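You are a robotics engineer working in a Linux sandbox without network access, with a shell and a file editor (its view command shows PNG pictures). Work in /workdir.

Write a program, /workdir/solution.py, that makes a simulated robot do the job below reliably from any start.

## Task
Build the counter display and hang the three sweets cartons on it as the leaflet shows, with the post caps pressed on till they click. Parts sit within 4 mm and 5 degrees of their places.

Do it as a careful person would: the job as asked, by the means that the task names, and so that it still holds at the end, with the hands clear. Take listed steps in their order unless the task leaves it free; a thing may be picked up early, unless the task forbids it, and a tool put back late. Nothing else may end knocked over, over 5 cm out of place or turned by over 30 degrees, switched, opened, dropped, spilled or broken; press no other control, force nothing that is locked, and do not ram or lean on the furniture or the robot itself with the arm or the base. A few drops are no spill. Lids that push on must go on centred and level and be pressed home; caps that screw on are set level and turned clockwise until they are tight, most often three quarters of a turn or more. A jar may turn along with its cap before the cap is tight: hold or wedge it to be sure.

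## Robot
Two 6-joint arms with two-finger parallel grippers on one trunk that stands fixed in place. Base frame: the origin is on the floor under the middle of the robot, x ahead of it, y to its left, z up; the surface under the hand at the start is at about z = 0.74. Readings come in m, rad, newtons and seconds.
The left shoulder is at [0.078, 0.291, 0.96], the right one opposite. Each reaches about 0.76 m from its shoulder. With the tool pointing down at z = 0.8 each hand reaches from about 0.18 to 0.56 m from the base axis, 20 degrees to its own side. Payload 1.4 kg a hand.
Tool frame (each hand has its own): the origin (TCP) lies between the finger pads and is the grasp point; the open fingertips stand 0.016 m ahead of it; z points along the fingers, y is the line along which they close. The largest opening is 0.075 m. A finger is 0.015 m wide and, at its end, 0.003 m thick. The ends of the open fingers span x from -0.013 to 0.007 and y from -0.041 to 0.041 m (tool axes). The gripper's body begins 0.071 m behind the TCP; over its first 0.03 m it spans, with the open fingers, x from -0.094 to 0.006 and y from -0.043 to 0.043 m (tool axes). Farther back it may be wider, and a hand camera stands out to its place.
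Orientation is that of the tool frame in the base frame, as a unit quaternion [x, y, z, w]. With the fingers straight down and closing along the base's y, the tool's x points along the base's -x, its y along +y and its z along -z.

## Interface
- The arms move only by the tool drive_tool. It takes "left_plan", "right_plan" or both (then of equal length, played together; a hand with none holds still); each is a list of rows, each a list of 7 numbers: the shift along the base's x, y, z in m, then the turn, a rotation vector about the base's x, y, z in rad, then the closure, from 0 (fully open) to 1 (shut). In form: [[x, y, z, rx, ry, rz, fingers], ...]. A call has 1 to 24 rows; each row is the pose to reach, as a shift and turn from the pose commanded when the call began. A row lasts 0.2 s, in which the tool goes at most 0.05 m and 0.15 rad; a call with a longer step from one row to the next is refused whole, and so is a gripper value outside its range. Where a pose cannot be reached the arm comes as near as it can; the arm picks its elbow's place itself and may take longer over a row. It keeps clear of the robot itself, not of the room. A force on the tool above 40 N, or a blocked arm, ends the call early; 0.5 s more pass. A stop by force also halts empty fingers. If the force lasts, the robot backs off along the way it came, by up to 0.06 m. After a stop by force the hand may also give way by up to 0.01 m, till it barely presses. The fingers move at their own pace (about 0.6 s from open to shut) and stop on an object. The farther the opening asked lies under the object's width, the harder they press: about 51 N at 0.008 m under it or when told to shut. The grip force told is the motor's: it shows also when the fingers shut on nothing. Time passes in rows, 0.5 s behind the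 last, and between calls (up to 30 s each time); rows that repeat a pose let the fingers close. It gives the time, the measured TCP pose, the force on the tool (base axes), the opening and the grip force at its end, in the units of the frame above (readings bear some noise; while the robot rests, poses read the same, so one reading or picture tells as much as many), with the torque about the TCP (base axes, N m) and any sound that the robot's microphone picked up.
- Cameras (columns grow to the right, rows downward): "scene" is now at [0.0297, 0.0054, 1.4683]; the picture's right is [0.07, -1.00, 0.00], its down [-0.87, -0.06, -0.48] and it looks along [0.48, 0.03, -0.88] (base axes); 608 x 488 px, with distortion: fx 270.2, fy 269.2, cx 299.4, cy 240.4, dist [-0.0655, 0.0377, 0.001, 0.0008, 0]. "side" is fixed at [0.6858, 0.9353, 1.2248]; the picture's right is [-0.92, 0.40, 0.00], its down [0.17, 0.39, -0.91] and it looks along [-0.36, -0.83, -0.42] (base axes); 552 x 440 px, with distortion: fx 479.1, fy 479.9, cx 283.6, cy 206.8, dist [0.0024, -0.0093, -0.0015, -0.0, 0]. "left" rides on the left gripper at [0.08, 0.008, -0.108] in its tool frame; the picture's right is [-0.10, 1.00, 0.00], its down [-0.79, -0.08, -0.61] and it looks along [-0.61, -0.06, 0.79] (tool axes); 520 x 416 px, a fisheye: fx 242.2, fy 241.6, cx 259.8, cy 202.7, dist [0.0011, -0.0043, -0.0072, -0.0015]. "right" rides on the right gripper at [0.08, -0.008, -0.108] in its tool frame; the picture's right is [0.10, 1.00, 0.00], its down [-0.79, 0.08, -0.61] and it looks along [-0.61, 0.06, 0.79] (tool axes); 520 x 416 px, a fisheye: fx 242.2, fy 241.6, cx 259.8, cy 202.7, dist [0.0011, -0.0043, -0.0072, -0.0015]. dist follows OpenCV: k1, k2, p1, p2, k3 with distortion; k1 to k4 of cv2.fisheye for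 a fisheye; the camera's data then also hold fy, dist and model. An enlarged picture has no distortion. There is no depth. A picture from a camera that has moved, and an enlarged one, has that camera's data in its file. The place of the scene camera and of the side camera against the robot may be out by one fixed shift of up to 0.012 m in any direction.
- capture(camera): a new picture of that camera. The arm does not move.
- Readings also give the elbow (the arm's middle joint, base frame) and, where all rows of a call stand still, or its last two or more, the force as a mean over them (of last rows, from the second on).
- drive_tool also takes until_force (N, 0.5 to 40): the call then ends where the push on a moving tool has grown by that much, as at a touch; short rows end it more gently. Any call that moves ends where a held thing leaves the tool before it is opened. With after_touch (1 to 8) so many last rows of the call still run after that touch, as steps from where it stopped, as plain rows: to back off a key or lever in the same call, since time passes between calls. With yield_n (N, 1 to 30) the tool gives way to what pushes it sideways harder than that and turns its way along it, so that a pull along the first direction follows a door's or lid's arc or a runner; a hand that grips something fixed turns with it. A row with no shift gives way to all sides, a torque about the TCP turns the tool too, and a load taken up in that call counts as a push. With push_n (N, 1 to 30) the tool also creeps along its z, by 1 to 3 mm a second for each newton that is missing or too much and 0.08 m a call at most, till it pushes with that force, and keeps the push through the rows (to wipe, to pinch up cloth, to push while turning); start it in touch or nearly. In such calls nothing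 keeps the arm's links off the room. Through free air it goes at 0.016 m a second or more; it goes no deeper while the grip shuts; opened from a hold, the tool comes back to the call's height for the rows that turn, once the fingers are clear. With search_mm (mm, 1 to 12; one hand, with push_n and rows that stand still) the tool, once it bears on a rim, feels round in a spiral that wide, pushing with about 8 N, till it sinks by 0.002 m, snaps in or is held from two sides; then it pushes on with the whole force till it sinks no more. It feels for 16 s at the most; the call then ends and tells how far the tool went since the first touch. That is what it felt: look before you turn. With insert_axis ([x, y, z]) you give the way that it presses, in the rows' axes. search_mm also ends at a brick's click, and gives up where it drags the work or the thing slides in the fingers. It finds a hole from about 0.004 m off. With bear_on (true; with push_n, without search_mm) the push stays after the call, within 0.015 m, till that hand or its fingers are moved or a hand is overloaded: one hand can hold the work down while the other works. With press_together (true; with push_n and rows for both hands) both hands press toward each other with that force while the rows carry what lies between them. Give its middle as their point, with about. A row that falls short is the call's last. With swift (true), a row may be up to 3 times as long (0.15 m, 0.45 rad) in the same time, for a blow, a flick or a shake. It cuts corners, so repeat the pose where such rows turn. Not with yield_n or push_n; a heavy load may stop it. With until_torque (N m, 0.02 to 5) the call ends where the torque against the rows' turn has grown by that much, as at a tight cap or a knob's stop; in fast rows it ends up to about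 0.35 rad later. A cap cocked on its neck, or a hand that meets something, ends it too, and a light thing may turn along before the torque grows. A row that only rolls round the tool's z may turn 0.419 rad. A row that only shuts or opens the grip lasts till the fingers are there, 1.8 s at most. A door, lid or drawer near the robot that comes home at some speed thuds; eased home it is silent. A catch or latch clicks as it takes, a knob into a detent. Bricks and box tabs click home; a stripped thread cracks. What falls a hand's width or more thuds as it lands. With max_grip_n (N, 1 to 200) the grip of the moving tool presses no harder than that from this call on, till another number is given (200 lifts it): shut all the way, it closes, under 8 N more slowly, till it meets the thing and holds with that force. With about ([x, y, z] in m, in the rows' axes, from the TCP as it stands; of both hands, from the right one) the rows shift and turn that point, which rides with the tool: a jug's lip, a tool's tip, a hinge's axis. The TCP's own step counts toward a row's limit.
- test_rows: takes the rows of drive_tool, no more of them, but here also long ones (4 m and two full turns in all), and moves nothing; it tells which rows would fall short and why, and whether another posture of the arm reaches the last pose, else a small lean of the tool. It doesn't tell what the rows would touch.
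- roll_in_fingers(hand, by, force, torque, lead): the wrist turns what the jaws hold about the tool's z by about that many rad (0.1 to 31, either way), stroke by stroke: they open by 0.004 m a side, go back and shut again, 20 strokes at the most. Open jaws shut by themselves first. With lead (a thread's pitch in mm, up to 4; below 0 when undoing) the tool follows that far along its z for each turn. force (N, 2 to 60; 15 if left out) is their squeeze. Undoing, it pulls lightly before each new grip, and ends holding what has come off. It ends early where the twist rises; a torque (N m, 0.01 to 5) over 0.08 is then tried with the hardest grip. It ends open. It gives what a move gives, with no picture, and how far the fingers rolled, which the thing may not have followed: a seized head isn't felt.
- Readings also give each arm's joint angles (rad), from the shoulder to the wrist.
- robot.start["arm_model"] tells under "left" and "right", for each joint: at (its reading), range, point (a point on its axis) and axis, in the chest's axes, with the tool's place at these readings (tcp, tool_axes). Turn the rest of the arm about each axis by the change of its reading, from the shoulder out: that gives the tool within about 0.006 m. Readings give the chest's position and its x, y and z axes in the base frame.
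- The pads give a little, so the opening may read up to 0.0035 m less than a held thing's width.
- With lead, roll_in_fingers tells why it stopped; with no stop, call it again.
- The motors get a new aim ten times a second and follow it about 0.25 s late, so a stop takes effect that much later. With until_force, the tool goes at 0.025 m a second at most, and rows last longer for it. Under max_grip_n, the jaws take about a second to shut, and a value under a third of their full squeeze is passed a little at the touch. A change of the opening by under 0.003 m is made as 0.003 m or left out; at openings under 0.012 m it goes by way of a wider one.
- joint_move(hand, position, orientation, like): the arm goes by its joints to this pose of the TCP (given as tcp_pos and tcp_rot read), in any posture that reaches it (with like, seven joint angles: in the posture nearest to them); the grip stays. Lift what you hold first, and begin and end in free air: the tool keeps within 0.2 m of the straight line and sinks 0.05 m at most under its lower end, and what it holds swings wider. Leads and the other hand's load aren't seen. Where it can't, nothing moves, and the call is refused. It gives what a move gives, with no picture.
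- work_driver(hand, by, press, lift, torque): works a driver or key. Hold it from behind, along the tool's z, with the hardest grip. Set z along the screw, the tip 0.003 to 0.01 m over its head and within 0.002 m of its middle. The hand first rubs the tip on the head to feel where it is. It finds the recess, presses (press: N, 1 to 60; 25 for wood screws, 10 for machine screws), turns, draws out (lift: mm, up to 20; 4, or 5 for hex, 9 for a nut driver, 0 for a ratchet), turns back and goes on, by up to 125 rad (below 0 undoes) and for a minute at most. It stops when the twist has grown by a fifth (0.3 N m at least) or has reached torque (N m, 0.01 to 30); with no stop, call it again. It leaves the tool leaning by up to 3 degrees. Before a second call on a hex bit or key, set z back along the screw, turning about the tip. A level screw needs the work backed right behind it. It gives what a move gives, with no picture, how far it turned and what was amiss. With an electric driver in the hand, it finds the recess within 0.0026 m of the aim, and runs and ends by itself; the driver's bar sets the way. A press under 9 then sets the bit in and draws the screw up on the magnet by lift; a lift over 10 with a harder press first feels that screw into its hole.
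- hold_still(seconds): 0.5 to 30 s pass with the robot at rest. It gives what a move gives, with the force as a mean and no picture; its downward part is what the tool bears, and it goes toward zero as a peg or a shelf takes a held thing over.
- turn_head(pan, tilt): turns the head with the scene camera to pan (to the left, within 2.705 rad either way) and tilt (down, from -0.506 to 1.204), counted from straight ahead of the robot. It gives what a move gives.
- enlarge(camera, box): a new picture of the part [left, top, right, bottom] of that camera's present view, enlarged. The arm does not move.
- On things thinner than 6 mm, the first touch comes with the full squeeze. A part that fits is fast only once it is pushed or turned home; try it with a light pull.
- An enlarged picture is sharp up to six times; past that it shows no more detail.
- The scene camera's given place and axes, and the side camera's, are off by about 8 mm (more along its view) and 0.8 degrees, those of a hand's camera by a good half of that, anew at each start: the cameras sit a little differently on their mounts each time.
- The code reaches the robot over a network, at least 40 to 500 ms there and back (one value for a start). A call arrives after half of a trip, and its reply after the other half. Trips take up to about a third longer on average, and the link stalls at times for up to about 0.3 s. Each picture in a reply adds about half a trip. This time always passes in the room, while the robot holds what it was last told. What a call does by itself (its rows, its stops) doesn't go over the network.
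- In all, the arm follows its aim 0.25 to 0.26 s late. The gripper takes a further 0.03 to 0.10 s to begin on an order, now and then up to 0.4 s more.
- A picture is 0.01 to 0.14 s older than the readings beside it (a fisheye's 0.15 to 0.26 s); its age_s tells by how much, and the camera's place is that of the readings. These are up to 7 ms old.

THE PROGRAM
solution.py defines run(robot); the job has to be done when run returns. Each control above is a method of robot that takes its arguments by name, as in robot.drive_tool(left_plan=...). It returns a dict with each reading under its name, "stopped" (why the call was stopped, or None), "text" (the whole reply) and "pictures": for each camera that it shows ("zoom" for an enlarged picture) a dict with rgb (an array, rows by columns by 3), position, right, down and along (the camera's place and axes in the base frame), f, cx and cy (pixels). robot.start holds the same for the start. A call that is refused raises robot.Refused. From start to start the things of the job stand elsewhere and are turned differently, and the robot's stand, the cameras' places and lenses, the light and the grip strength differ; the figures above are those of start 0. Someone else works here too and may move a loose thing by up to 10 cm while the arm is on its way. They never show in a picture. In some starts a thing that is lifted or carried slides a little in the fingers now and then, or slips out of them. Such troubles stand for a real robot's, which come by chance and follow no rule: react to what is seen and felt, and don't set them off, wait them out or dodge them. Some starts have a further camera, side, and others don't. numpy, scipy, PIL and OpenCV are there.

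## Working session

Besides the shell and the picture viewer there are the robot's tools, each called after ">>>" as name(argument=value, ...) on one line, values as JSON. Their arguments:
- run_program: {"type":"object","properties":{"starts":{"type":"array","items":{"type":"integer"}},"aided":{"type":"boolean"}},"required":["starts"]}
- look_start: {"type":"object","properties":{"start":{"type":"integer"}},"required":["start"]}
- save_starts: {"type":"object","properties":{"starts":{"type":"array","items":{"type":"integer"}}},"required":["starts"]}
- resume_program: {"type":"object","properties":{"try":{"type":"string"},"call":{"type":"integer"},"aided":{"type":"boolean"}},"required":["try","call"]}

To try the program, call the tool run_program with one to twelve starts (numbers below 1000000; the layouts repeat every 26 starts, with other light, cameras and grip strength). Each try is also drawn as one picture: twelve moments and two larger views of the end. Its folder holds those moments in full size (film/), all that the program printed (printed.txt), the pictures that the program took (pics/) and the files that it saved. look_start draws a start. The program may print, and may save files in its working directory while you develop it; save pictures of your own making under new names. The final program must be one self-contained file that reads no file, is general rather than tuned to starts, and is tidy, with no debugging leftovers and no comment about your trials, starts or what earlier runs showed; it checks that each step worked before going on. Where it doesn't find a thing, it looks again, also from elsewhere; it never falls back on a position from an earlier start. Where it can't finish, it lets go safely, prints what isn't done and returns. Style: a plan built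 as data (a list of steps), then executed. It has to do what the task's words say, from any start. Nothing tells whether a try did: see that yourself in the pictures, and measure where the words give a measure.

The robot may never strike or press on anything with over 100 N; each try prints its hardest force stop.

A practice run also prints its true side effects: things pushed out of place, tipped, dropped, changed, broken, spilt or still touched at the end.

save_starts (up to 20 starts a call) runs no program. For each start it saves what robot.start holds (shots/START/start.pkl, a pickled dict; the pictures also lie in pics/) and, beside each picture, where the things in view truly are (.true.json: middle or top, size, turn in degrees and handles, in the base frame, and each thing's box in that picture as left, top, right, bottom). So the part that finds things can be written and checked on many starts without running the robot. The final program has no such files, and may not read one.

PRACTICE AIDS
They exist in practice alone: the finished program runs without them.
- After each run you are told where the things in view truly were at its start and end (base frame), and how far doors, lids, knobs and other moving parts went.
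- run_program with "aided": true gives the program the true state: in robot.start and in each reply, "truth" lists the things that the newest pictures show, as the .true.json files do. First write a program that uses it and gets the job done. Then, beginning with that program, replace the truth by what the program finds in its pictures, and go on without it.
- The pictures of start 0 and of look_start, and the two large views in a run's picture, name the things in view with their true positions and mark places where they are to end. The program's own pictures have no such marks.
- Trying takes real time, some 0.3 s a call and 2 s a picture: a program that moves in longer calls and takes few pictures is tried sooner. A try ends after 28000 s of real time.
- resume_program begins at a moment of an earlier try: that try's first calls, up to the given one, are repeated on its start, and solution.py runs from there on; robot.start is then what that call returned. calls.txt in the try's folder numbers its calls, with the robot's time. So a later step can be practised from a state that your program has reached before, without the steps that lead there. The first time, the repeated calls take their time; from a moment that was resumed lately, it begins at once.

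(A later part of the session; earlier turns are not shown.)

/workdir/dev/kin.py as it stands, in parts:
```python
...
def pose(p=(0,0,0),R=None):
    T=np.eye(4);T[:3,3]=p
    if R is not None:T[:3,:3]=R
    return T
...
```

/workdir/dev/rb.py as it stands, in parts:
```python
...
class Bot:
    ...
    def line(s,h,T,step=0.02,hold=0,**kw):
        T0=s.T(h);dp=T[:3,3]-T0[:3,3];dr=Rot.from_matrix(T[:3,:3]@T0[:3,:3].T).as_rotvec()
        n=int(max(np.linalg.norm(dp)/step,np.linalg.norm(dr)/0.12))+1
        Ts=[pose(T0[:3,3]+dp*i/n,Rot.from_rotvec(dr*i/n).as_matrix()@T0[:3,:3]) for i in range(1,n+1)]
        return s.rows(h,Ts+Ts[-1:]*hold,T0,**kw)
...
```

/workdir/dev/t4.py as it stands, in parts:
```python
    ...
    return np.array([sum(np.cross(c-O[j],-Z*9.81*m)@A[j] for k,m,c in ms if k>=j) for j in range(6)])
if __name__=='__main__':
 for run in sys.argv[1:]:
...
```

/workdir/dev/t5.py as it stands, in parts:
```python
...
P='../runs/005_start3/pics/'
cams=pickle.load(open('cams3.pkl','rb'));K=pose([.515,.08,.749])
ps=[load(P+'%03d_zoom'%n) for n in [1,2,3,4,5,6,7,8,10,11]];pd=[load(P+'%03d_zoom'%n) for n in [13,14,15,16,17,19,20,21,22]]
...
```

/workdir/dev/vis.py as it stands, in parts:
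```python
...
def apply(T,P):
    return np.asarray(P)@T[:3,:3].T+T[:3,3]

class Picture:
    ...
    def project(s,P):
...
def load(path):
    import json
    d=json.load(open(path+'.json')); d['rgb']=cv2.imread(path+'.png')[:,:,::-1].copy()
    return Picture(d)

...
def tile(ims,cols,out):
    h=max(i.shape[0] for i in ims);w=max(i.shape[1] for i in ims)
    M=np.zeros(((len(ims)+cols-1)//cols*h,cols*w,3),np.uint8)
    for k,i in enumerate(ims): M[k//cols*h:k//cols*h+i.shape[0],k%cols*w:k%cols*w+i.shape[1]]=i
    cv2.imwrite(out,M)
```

View /tmp/b.png

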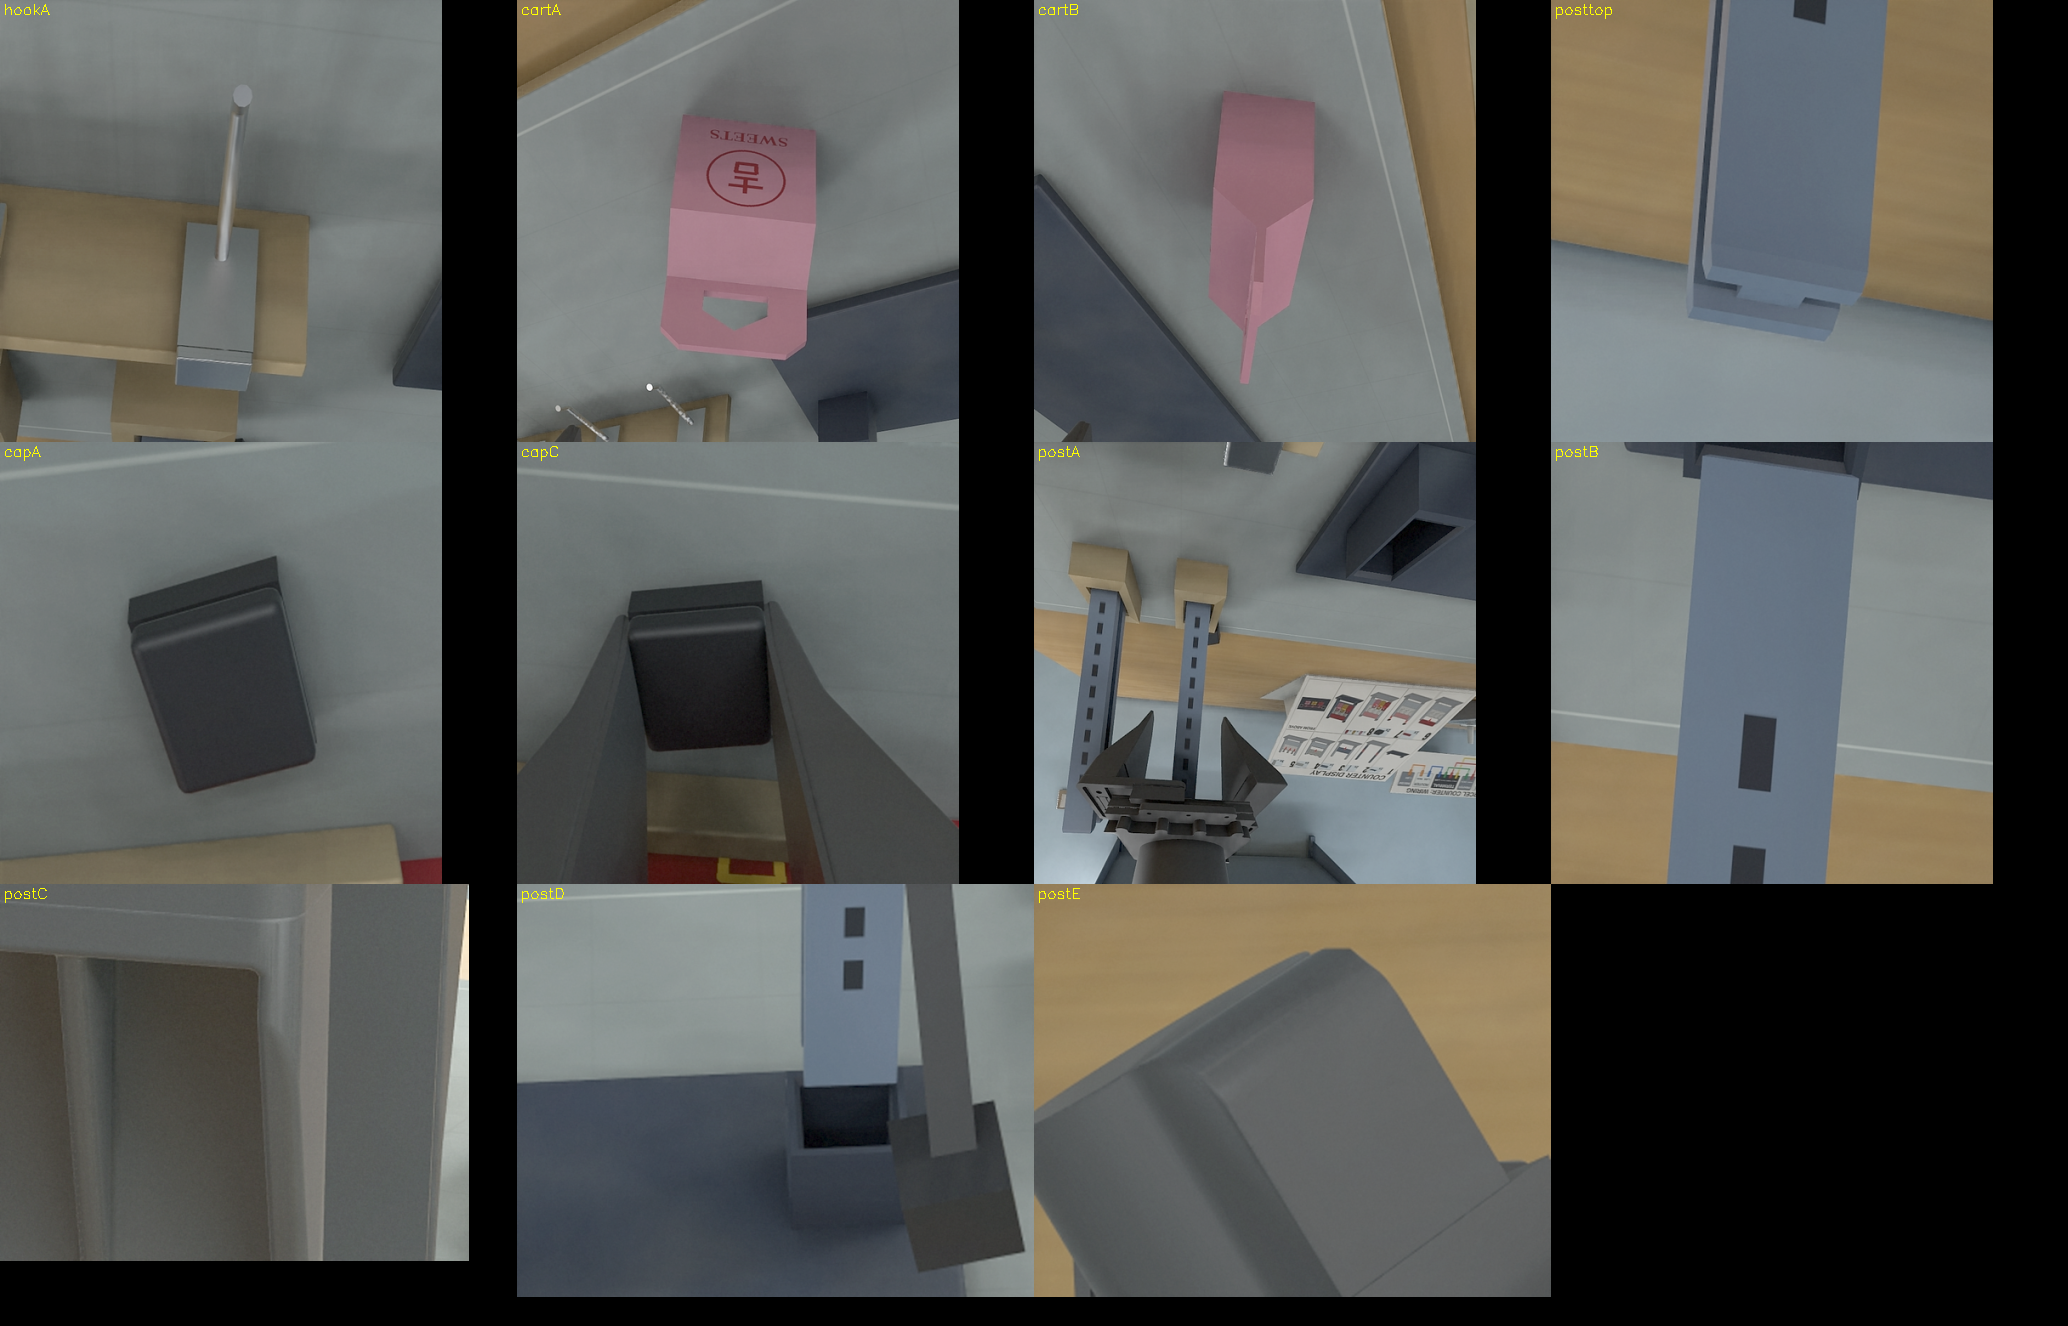

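View /tmp/a.png

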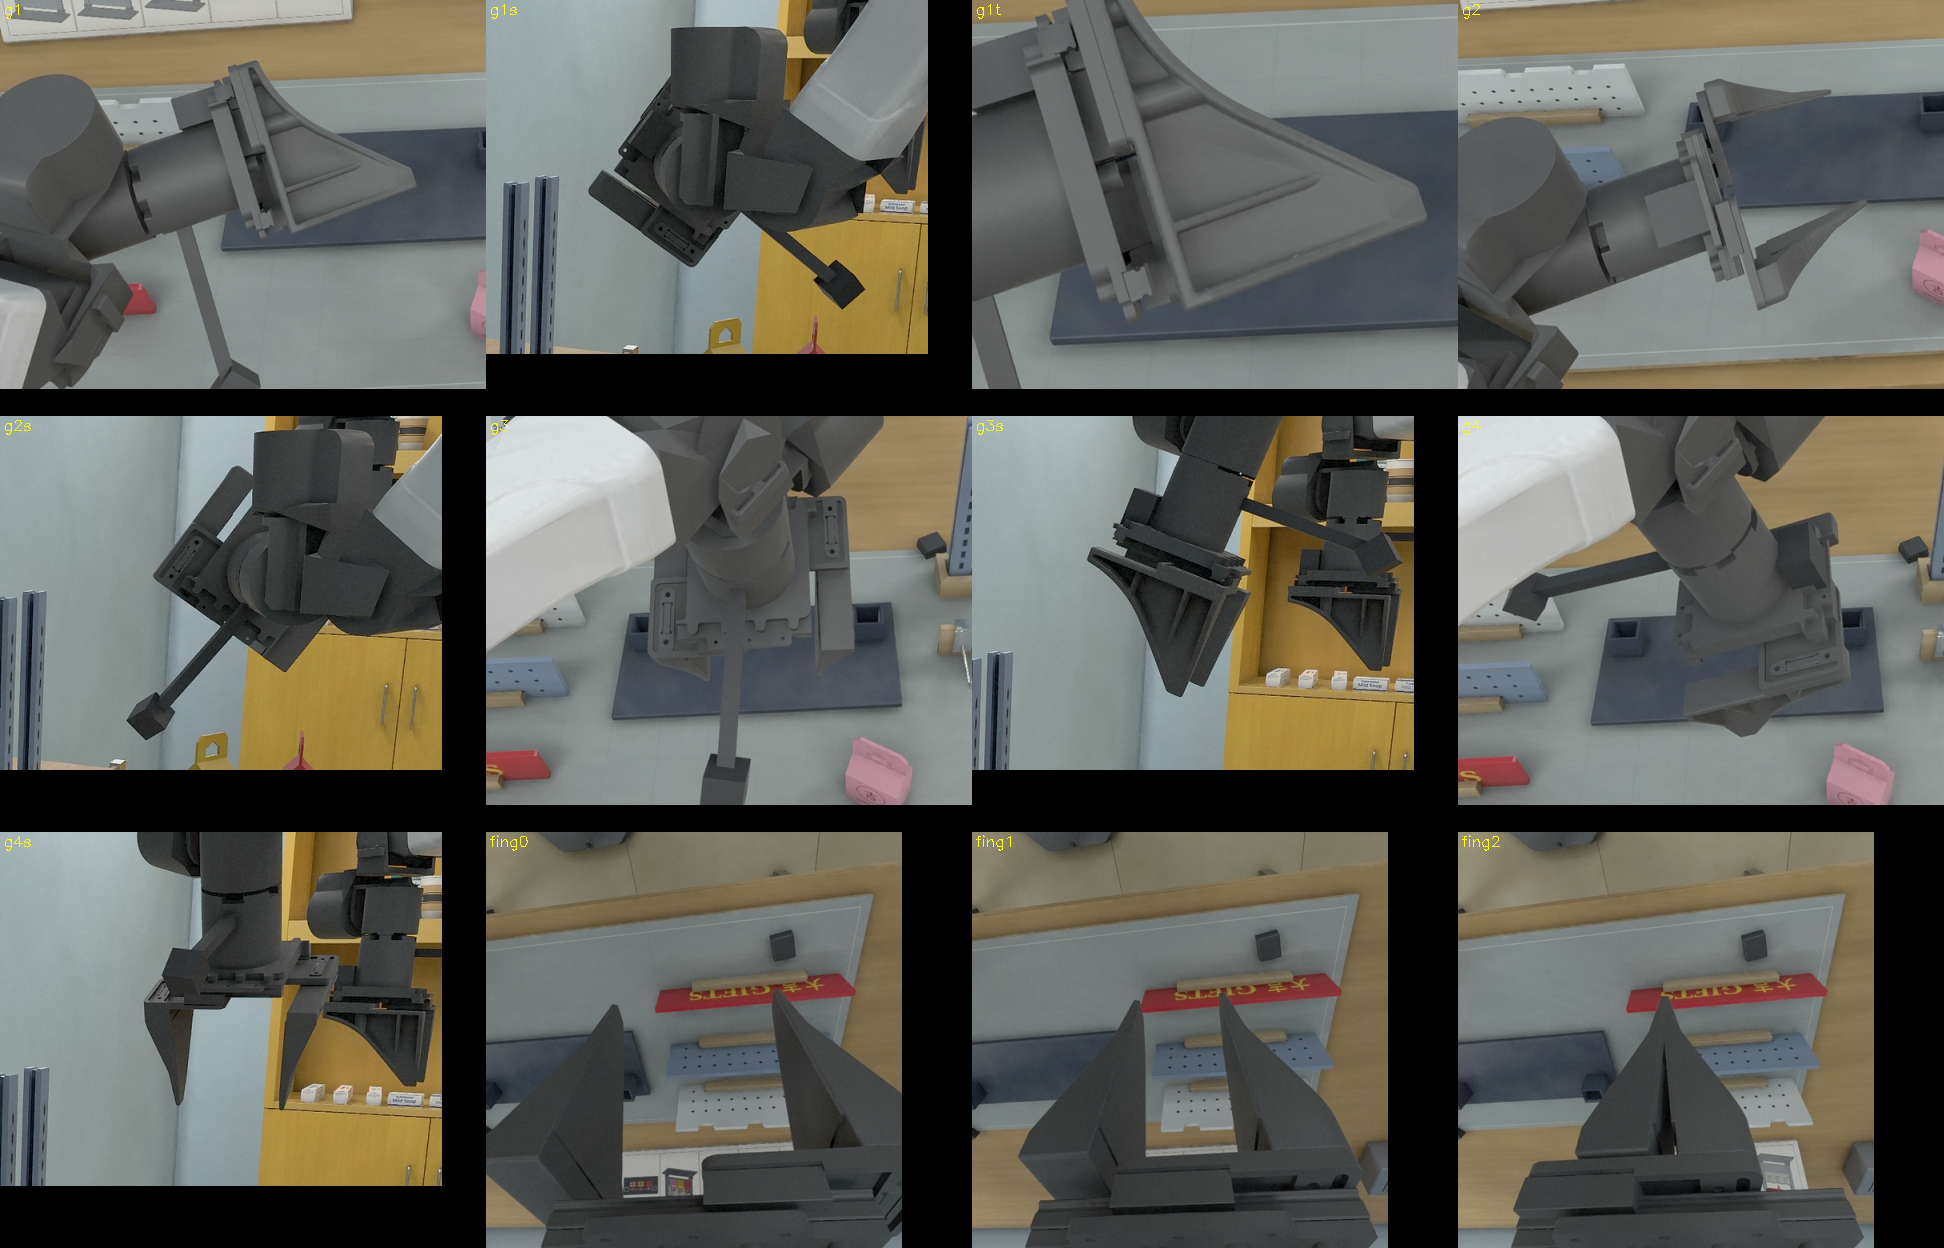

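```bash
cd /workdir/dev; cat > t7.py <<'E'
import pickle
from ex import *
pics,A=pickle.load(open('../runs/007_start3/pics.pkl','rb'));cams=pickle.load(open('cams3.pkl','rb'));K=pose([.515,.08,.749])
def camof(n):
    d=pics[n];return d['C'] if d['C'] is not None else inv(K)@cams[d['cam']]
def ortho(p,C,o,a,b,size,res=0.0001,step=0.005,gam=0.55):
    o,a,b=map(np.array,(o,a,b))
    j,i=np.mgrid[0:int(size[1]/res),0:int(size[0]/res)]
    m=p.project(apply(inv(C),o+(i*res)[...,None]*a+(j*res)[...,None]*b)).astype(np.float32)
    im=cv2.remap((255*(p.rgb[:,:,::-1]/255.)**gam).astype(np.uint8),m[...,0],m[...,1],cv2.INTER_CUBIC)
    ov=im.copy()
    for s in np.arange(0,size[0],step):
        cv2.line(ov,(round(s/res),0),(round(s/res),9999),(0,255,0),1);cv2.putText(im,'%d'%round(1000*(o+s*a)@np.abs(a)),(round(s/res)+1,10),0,.35,(0,255,255))
    for s in np.arange(0,size[1],step):
        cv2.line(ov,(0,round(s/res)),(9999,round(s/res)),(0,255,0),1);cv2.putText(im,'%d'%round(1000*(o+s*b)@np.abs(b)),(1,round(s/res)-2),0,.35,(0,255,255))
    return cv2.addWeighted(im,.8,ov,.2,0)
def inT(n): return pics[n]['p'],inv(pics[n]['tools']['left'])@camof(n)
if __name__=='__main__':
    for n in ('g1t','g2','g3s','g4s'): print(n,inT(n)[1][:3,3])
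    s=np.sign(inT('g1t')[1][1,3])
    cart=pose([-.153,-.118,0],rot(Z,np.radians(61)))
    ims=[ortho(*inT('g1t'),(-.11,s*.042,-.1),X,Z,(.13,.13),.00022,.01),
     ortho(*inT('g3s'),(-.12,np.sign(inT('g3s')[1][1,3])*0.0,-.2),X,Z,(.24,.23),.0004,.02),
     ortho(*inT('g4s'),(0,-.1,-.2),Y,Z,(.2,.23),.0004,.02),
     ortho(*inT('g2'),(-.06,-.1,-.26),Y,Z,(.2,.28),.0005,.02),
     ortho(pics['cartA']['p'],inv(cart)@camof('cartA'),(-.04,.0015,.105),X,-Z,(.08,.07),.00014),
     ortho(pics['cartB']['p'],inv(cart)@camof('cartB'),(-.026,-.03,.09),Y,-Z,(.06,.1),.00018),
     ortho(pics['hookC']['p'],camof('hookC'),(.02,-.37,.06),-X,-Z,(.09,.06),.00015),
     ortho(pics['posttop']['p'],camof('posttop'),(.115,-.21,.25),-Y,-X,(.04,.04),.00008)]
    print((inv(cart)@camof('cartA'))[:3,3],(inv(cart)@camof('cartB'))[:3,3])
    tile(ims,4,'/tmp/a.png')
E
python3 t7.py
```

```text
g1t [-0.02 -0.54 -0.05]
g2 [-0.55  0.03 -0.06]
g3s [ 0.16  0.94 -0.15]
g4s [ 0.85 -0.2  -0.41]
[-0.01  0.17  0.23] [-0.17 -0.01  0.23]
```

View /tmp/a.png

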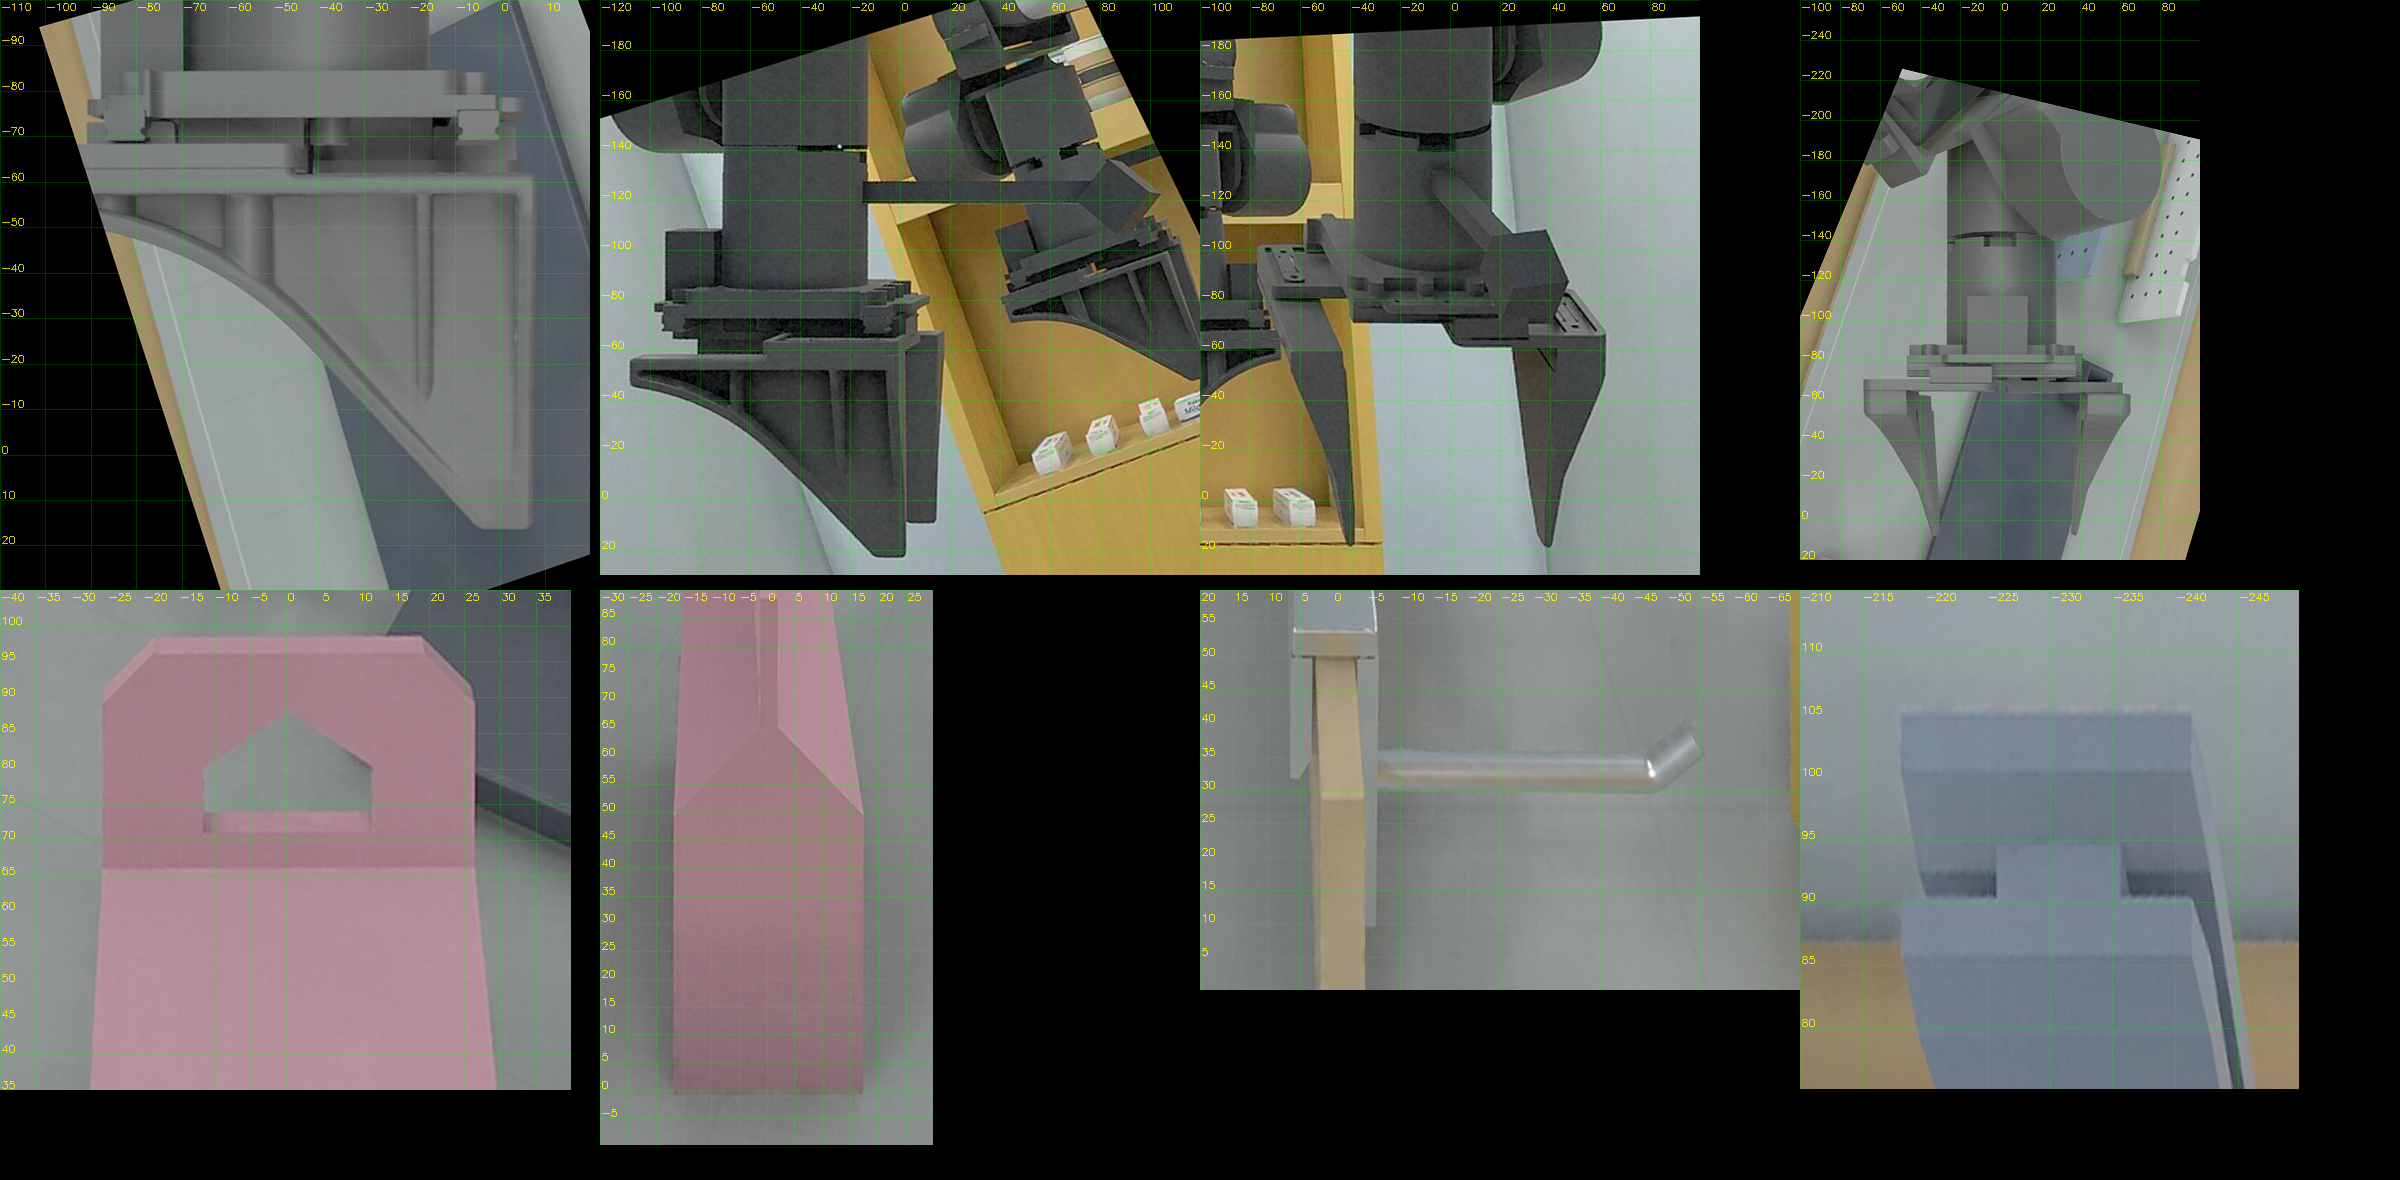

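```bash
cd /workdir; ls; ls dev runs; wc -l dev/*.py
```

```text
dev
layouts.py
mont.py
pics
runs
shots
solution.py
start0
dev:
006_start3.pkl
006_start9.pkl
__pycache__
cal.py
cams3.pkl
ex.py
k0.py
k1.py
kin.py
mdl.py
rb.py
show.py
t0.py
t1.py
t2.py
t3.py
t4.py
t5.py
t6.py
t7.py
vis.py

runs:
003_start4
004_start4
005_start3
006_start3
006_start9
007_start3
   36 dev/cal.py
   36 dev/ex.py
   16 dev/k0.py
   14 dev/k1.py
   58 dev/kin.py
   29 dev/mdl.py
   46 dev/rb.py
   11 dev/show.py
   14 dev/t0.py
   22 dev/t1.py
   36 dev/t2.py
   22 dev/t3.py
   41 dev/t4.py
   17 dev/t5.py
   15 dev/t6.py
   31 dev/t7.py
  201 dev/vis.py
  645 total
```

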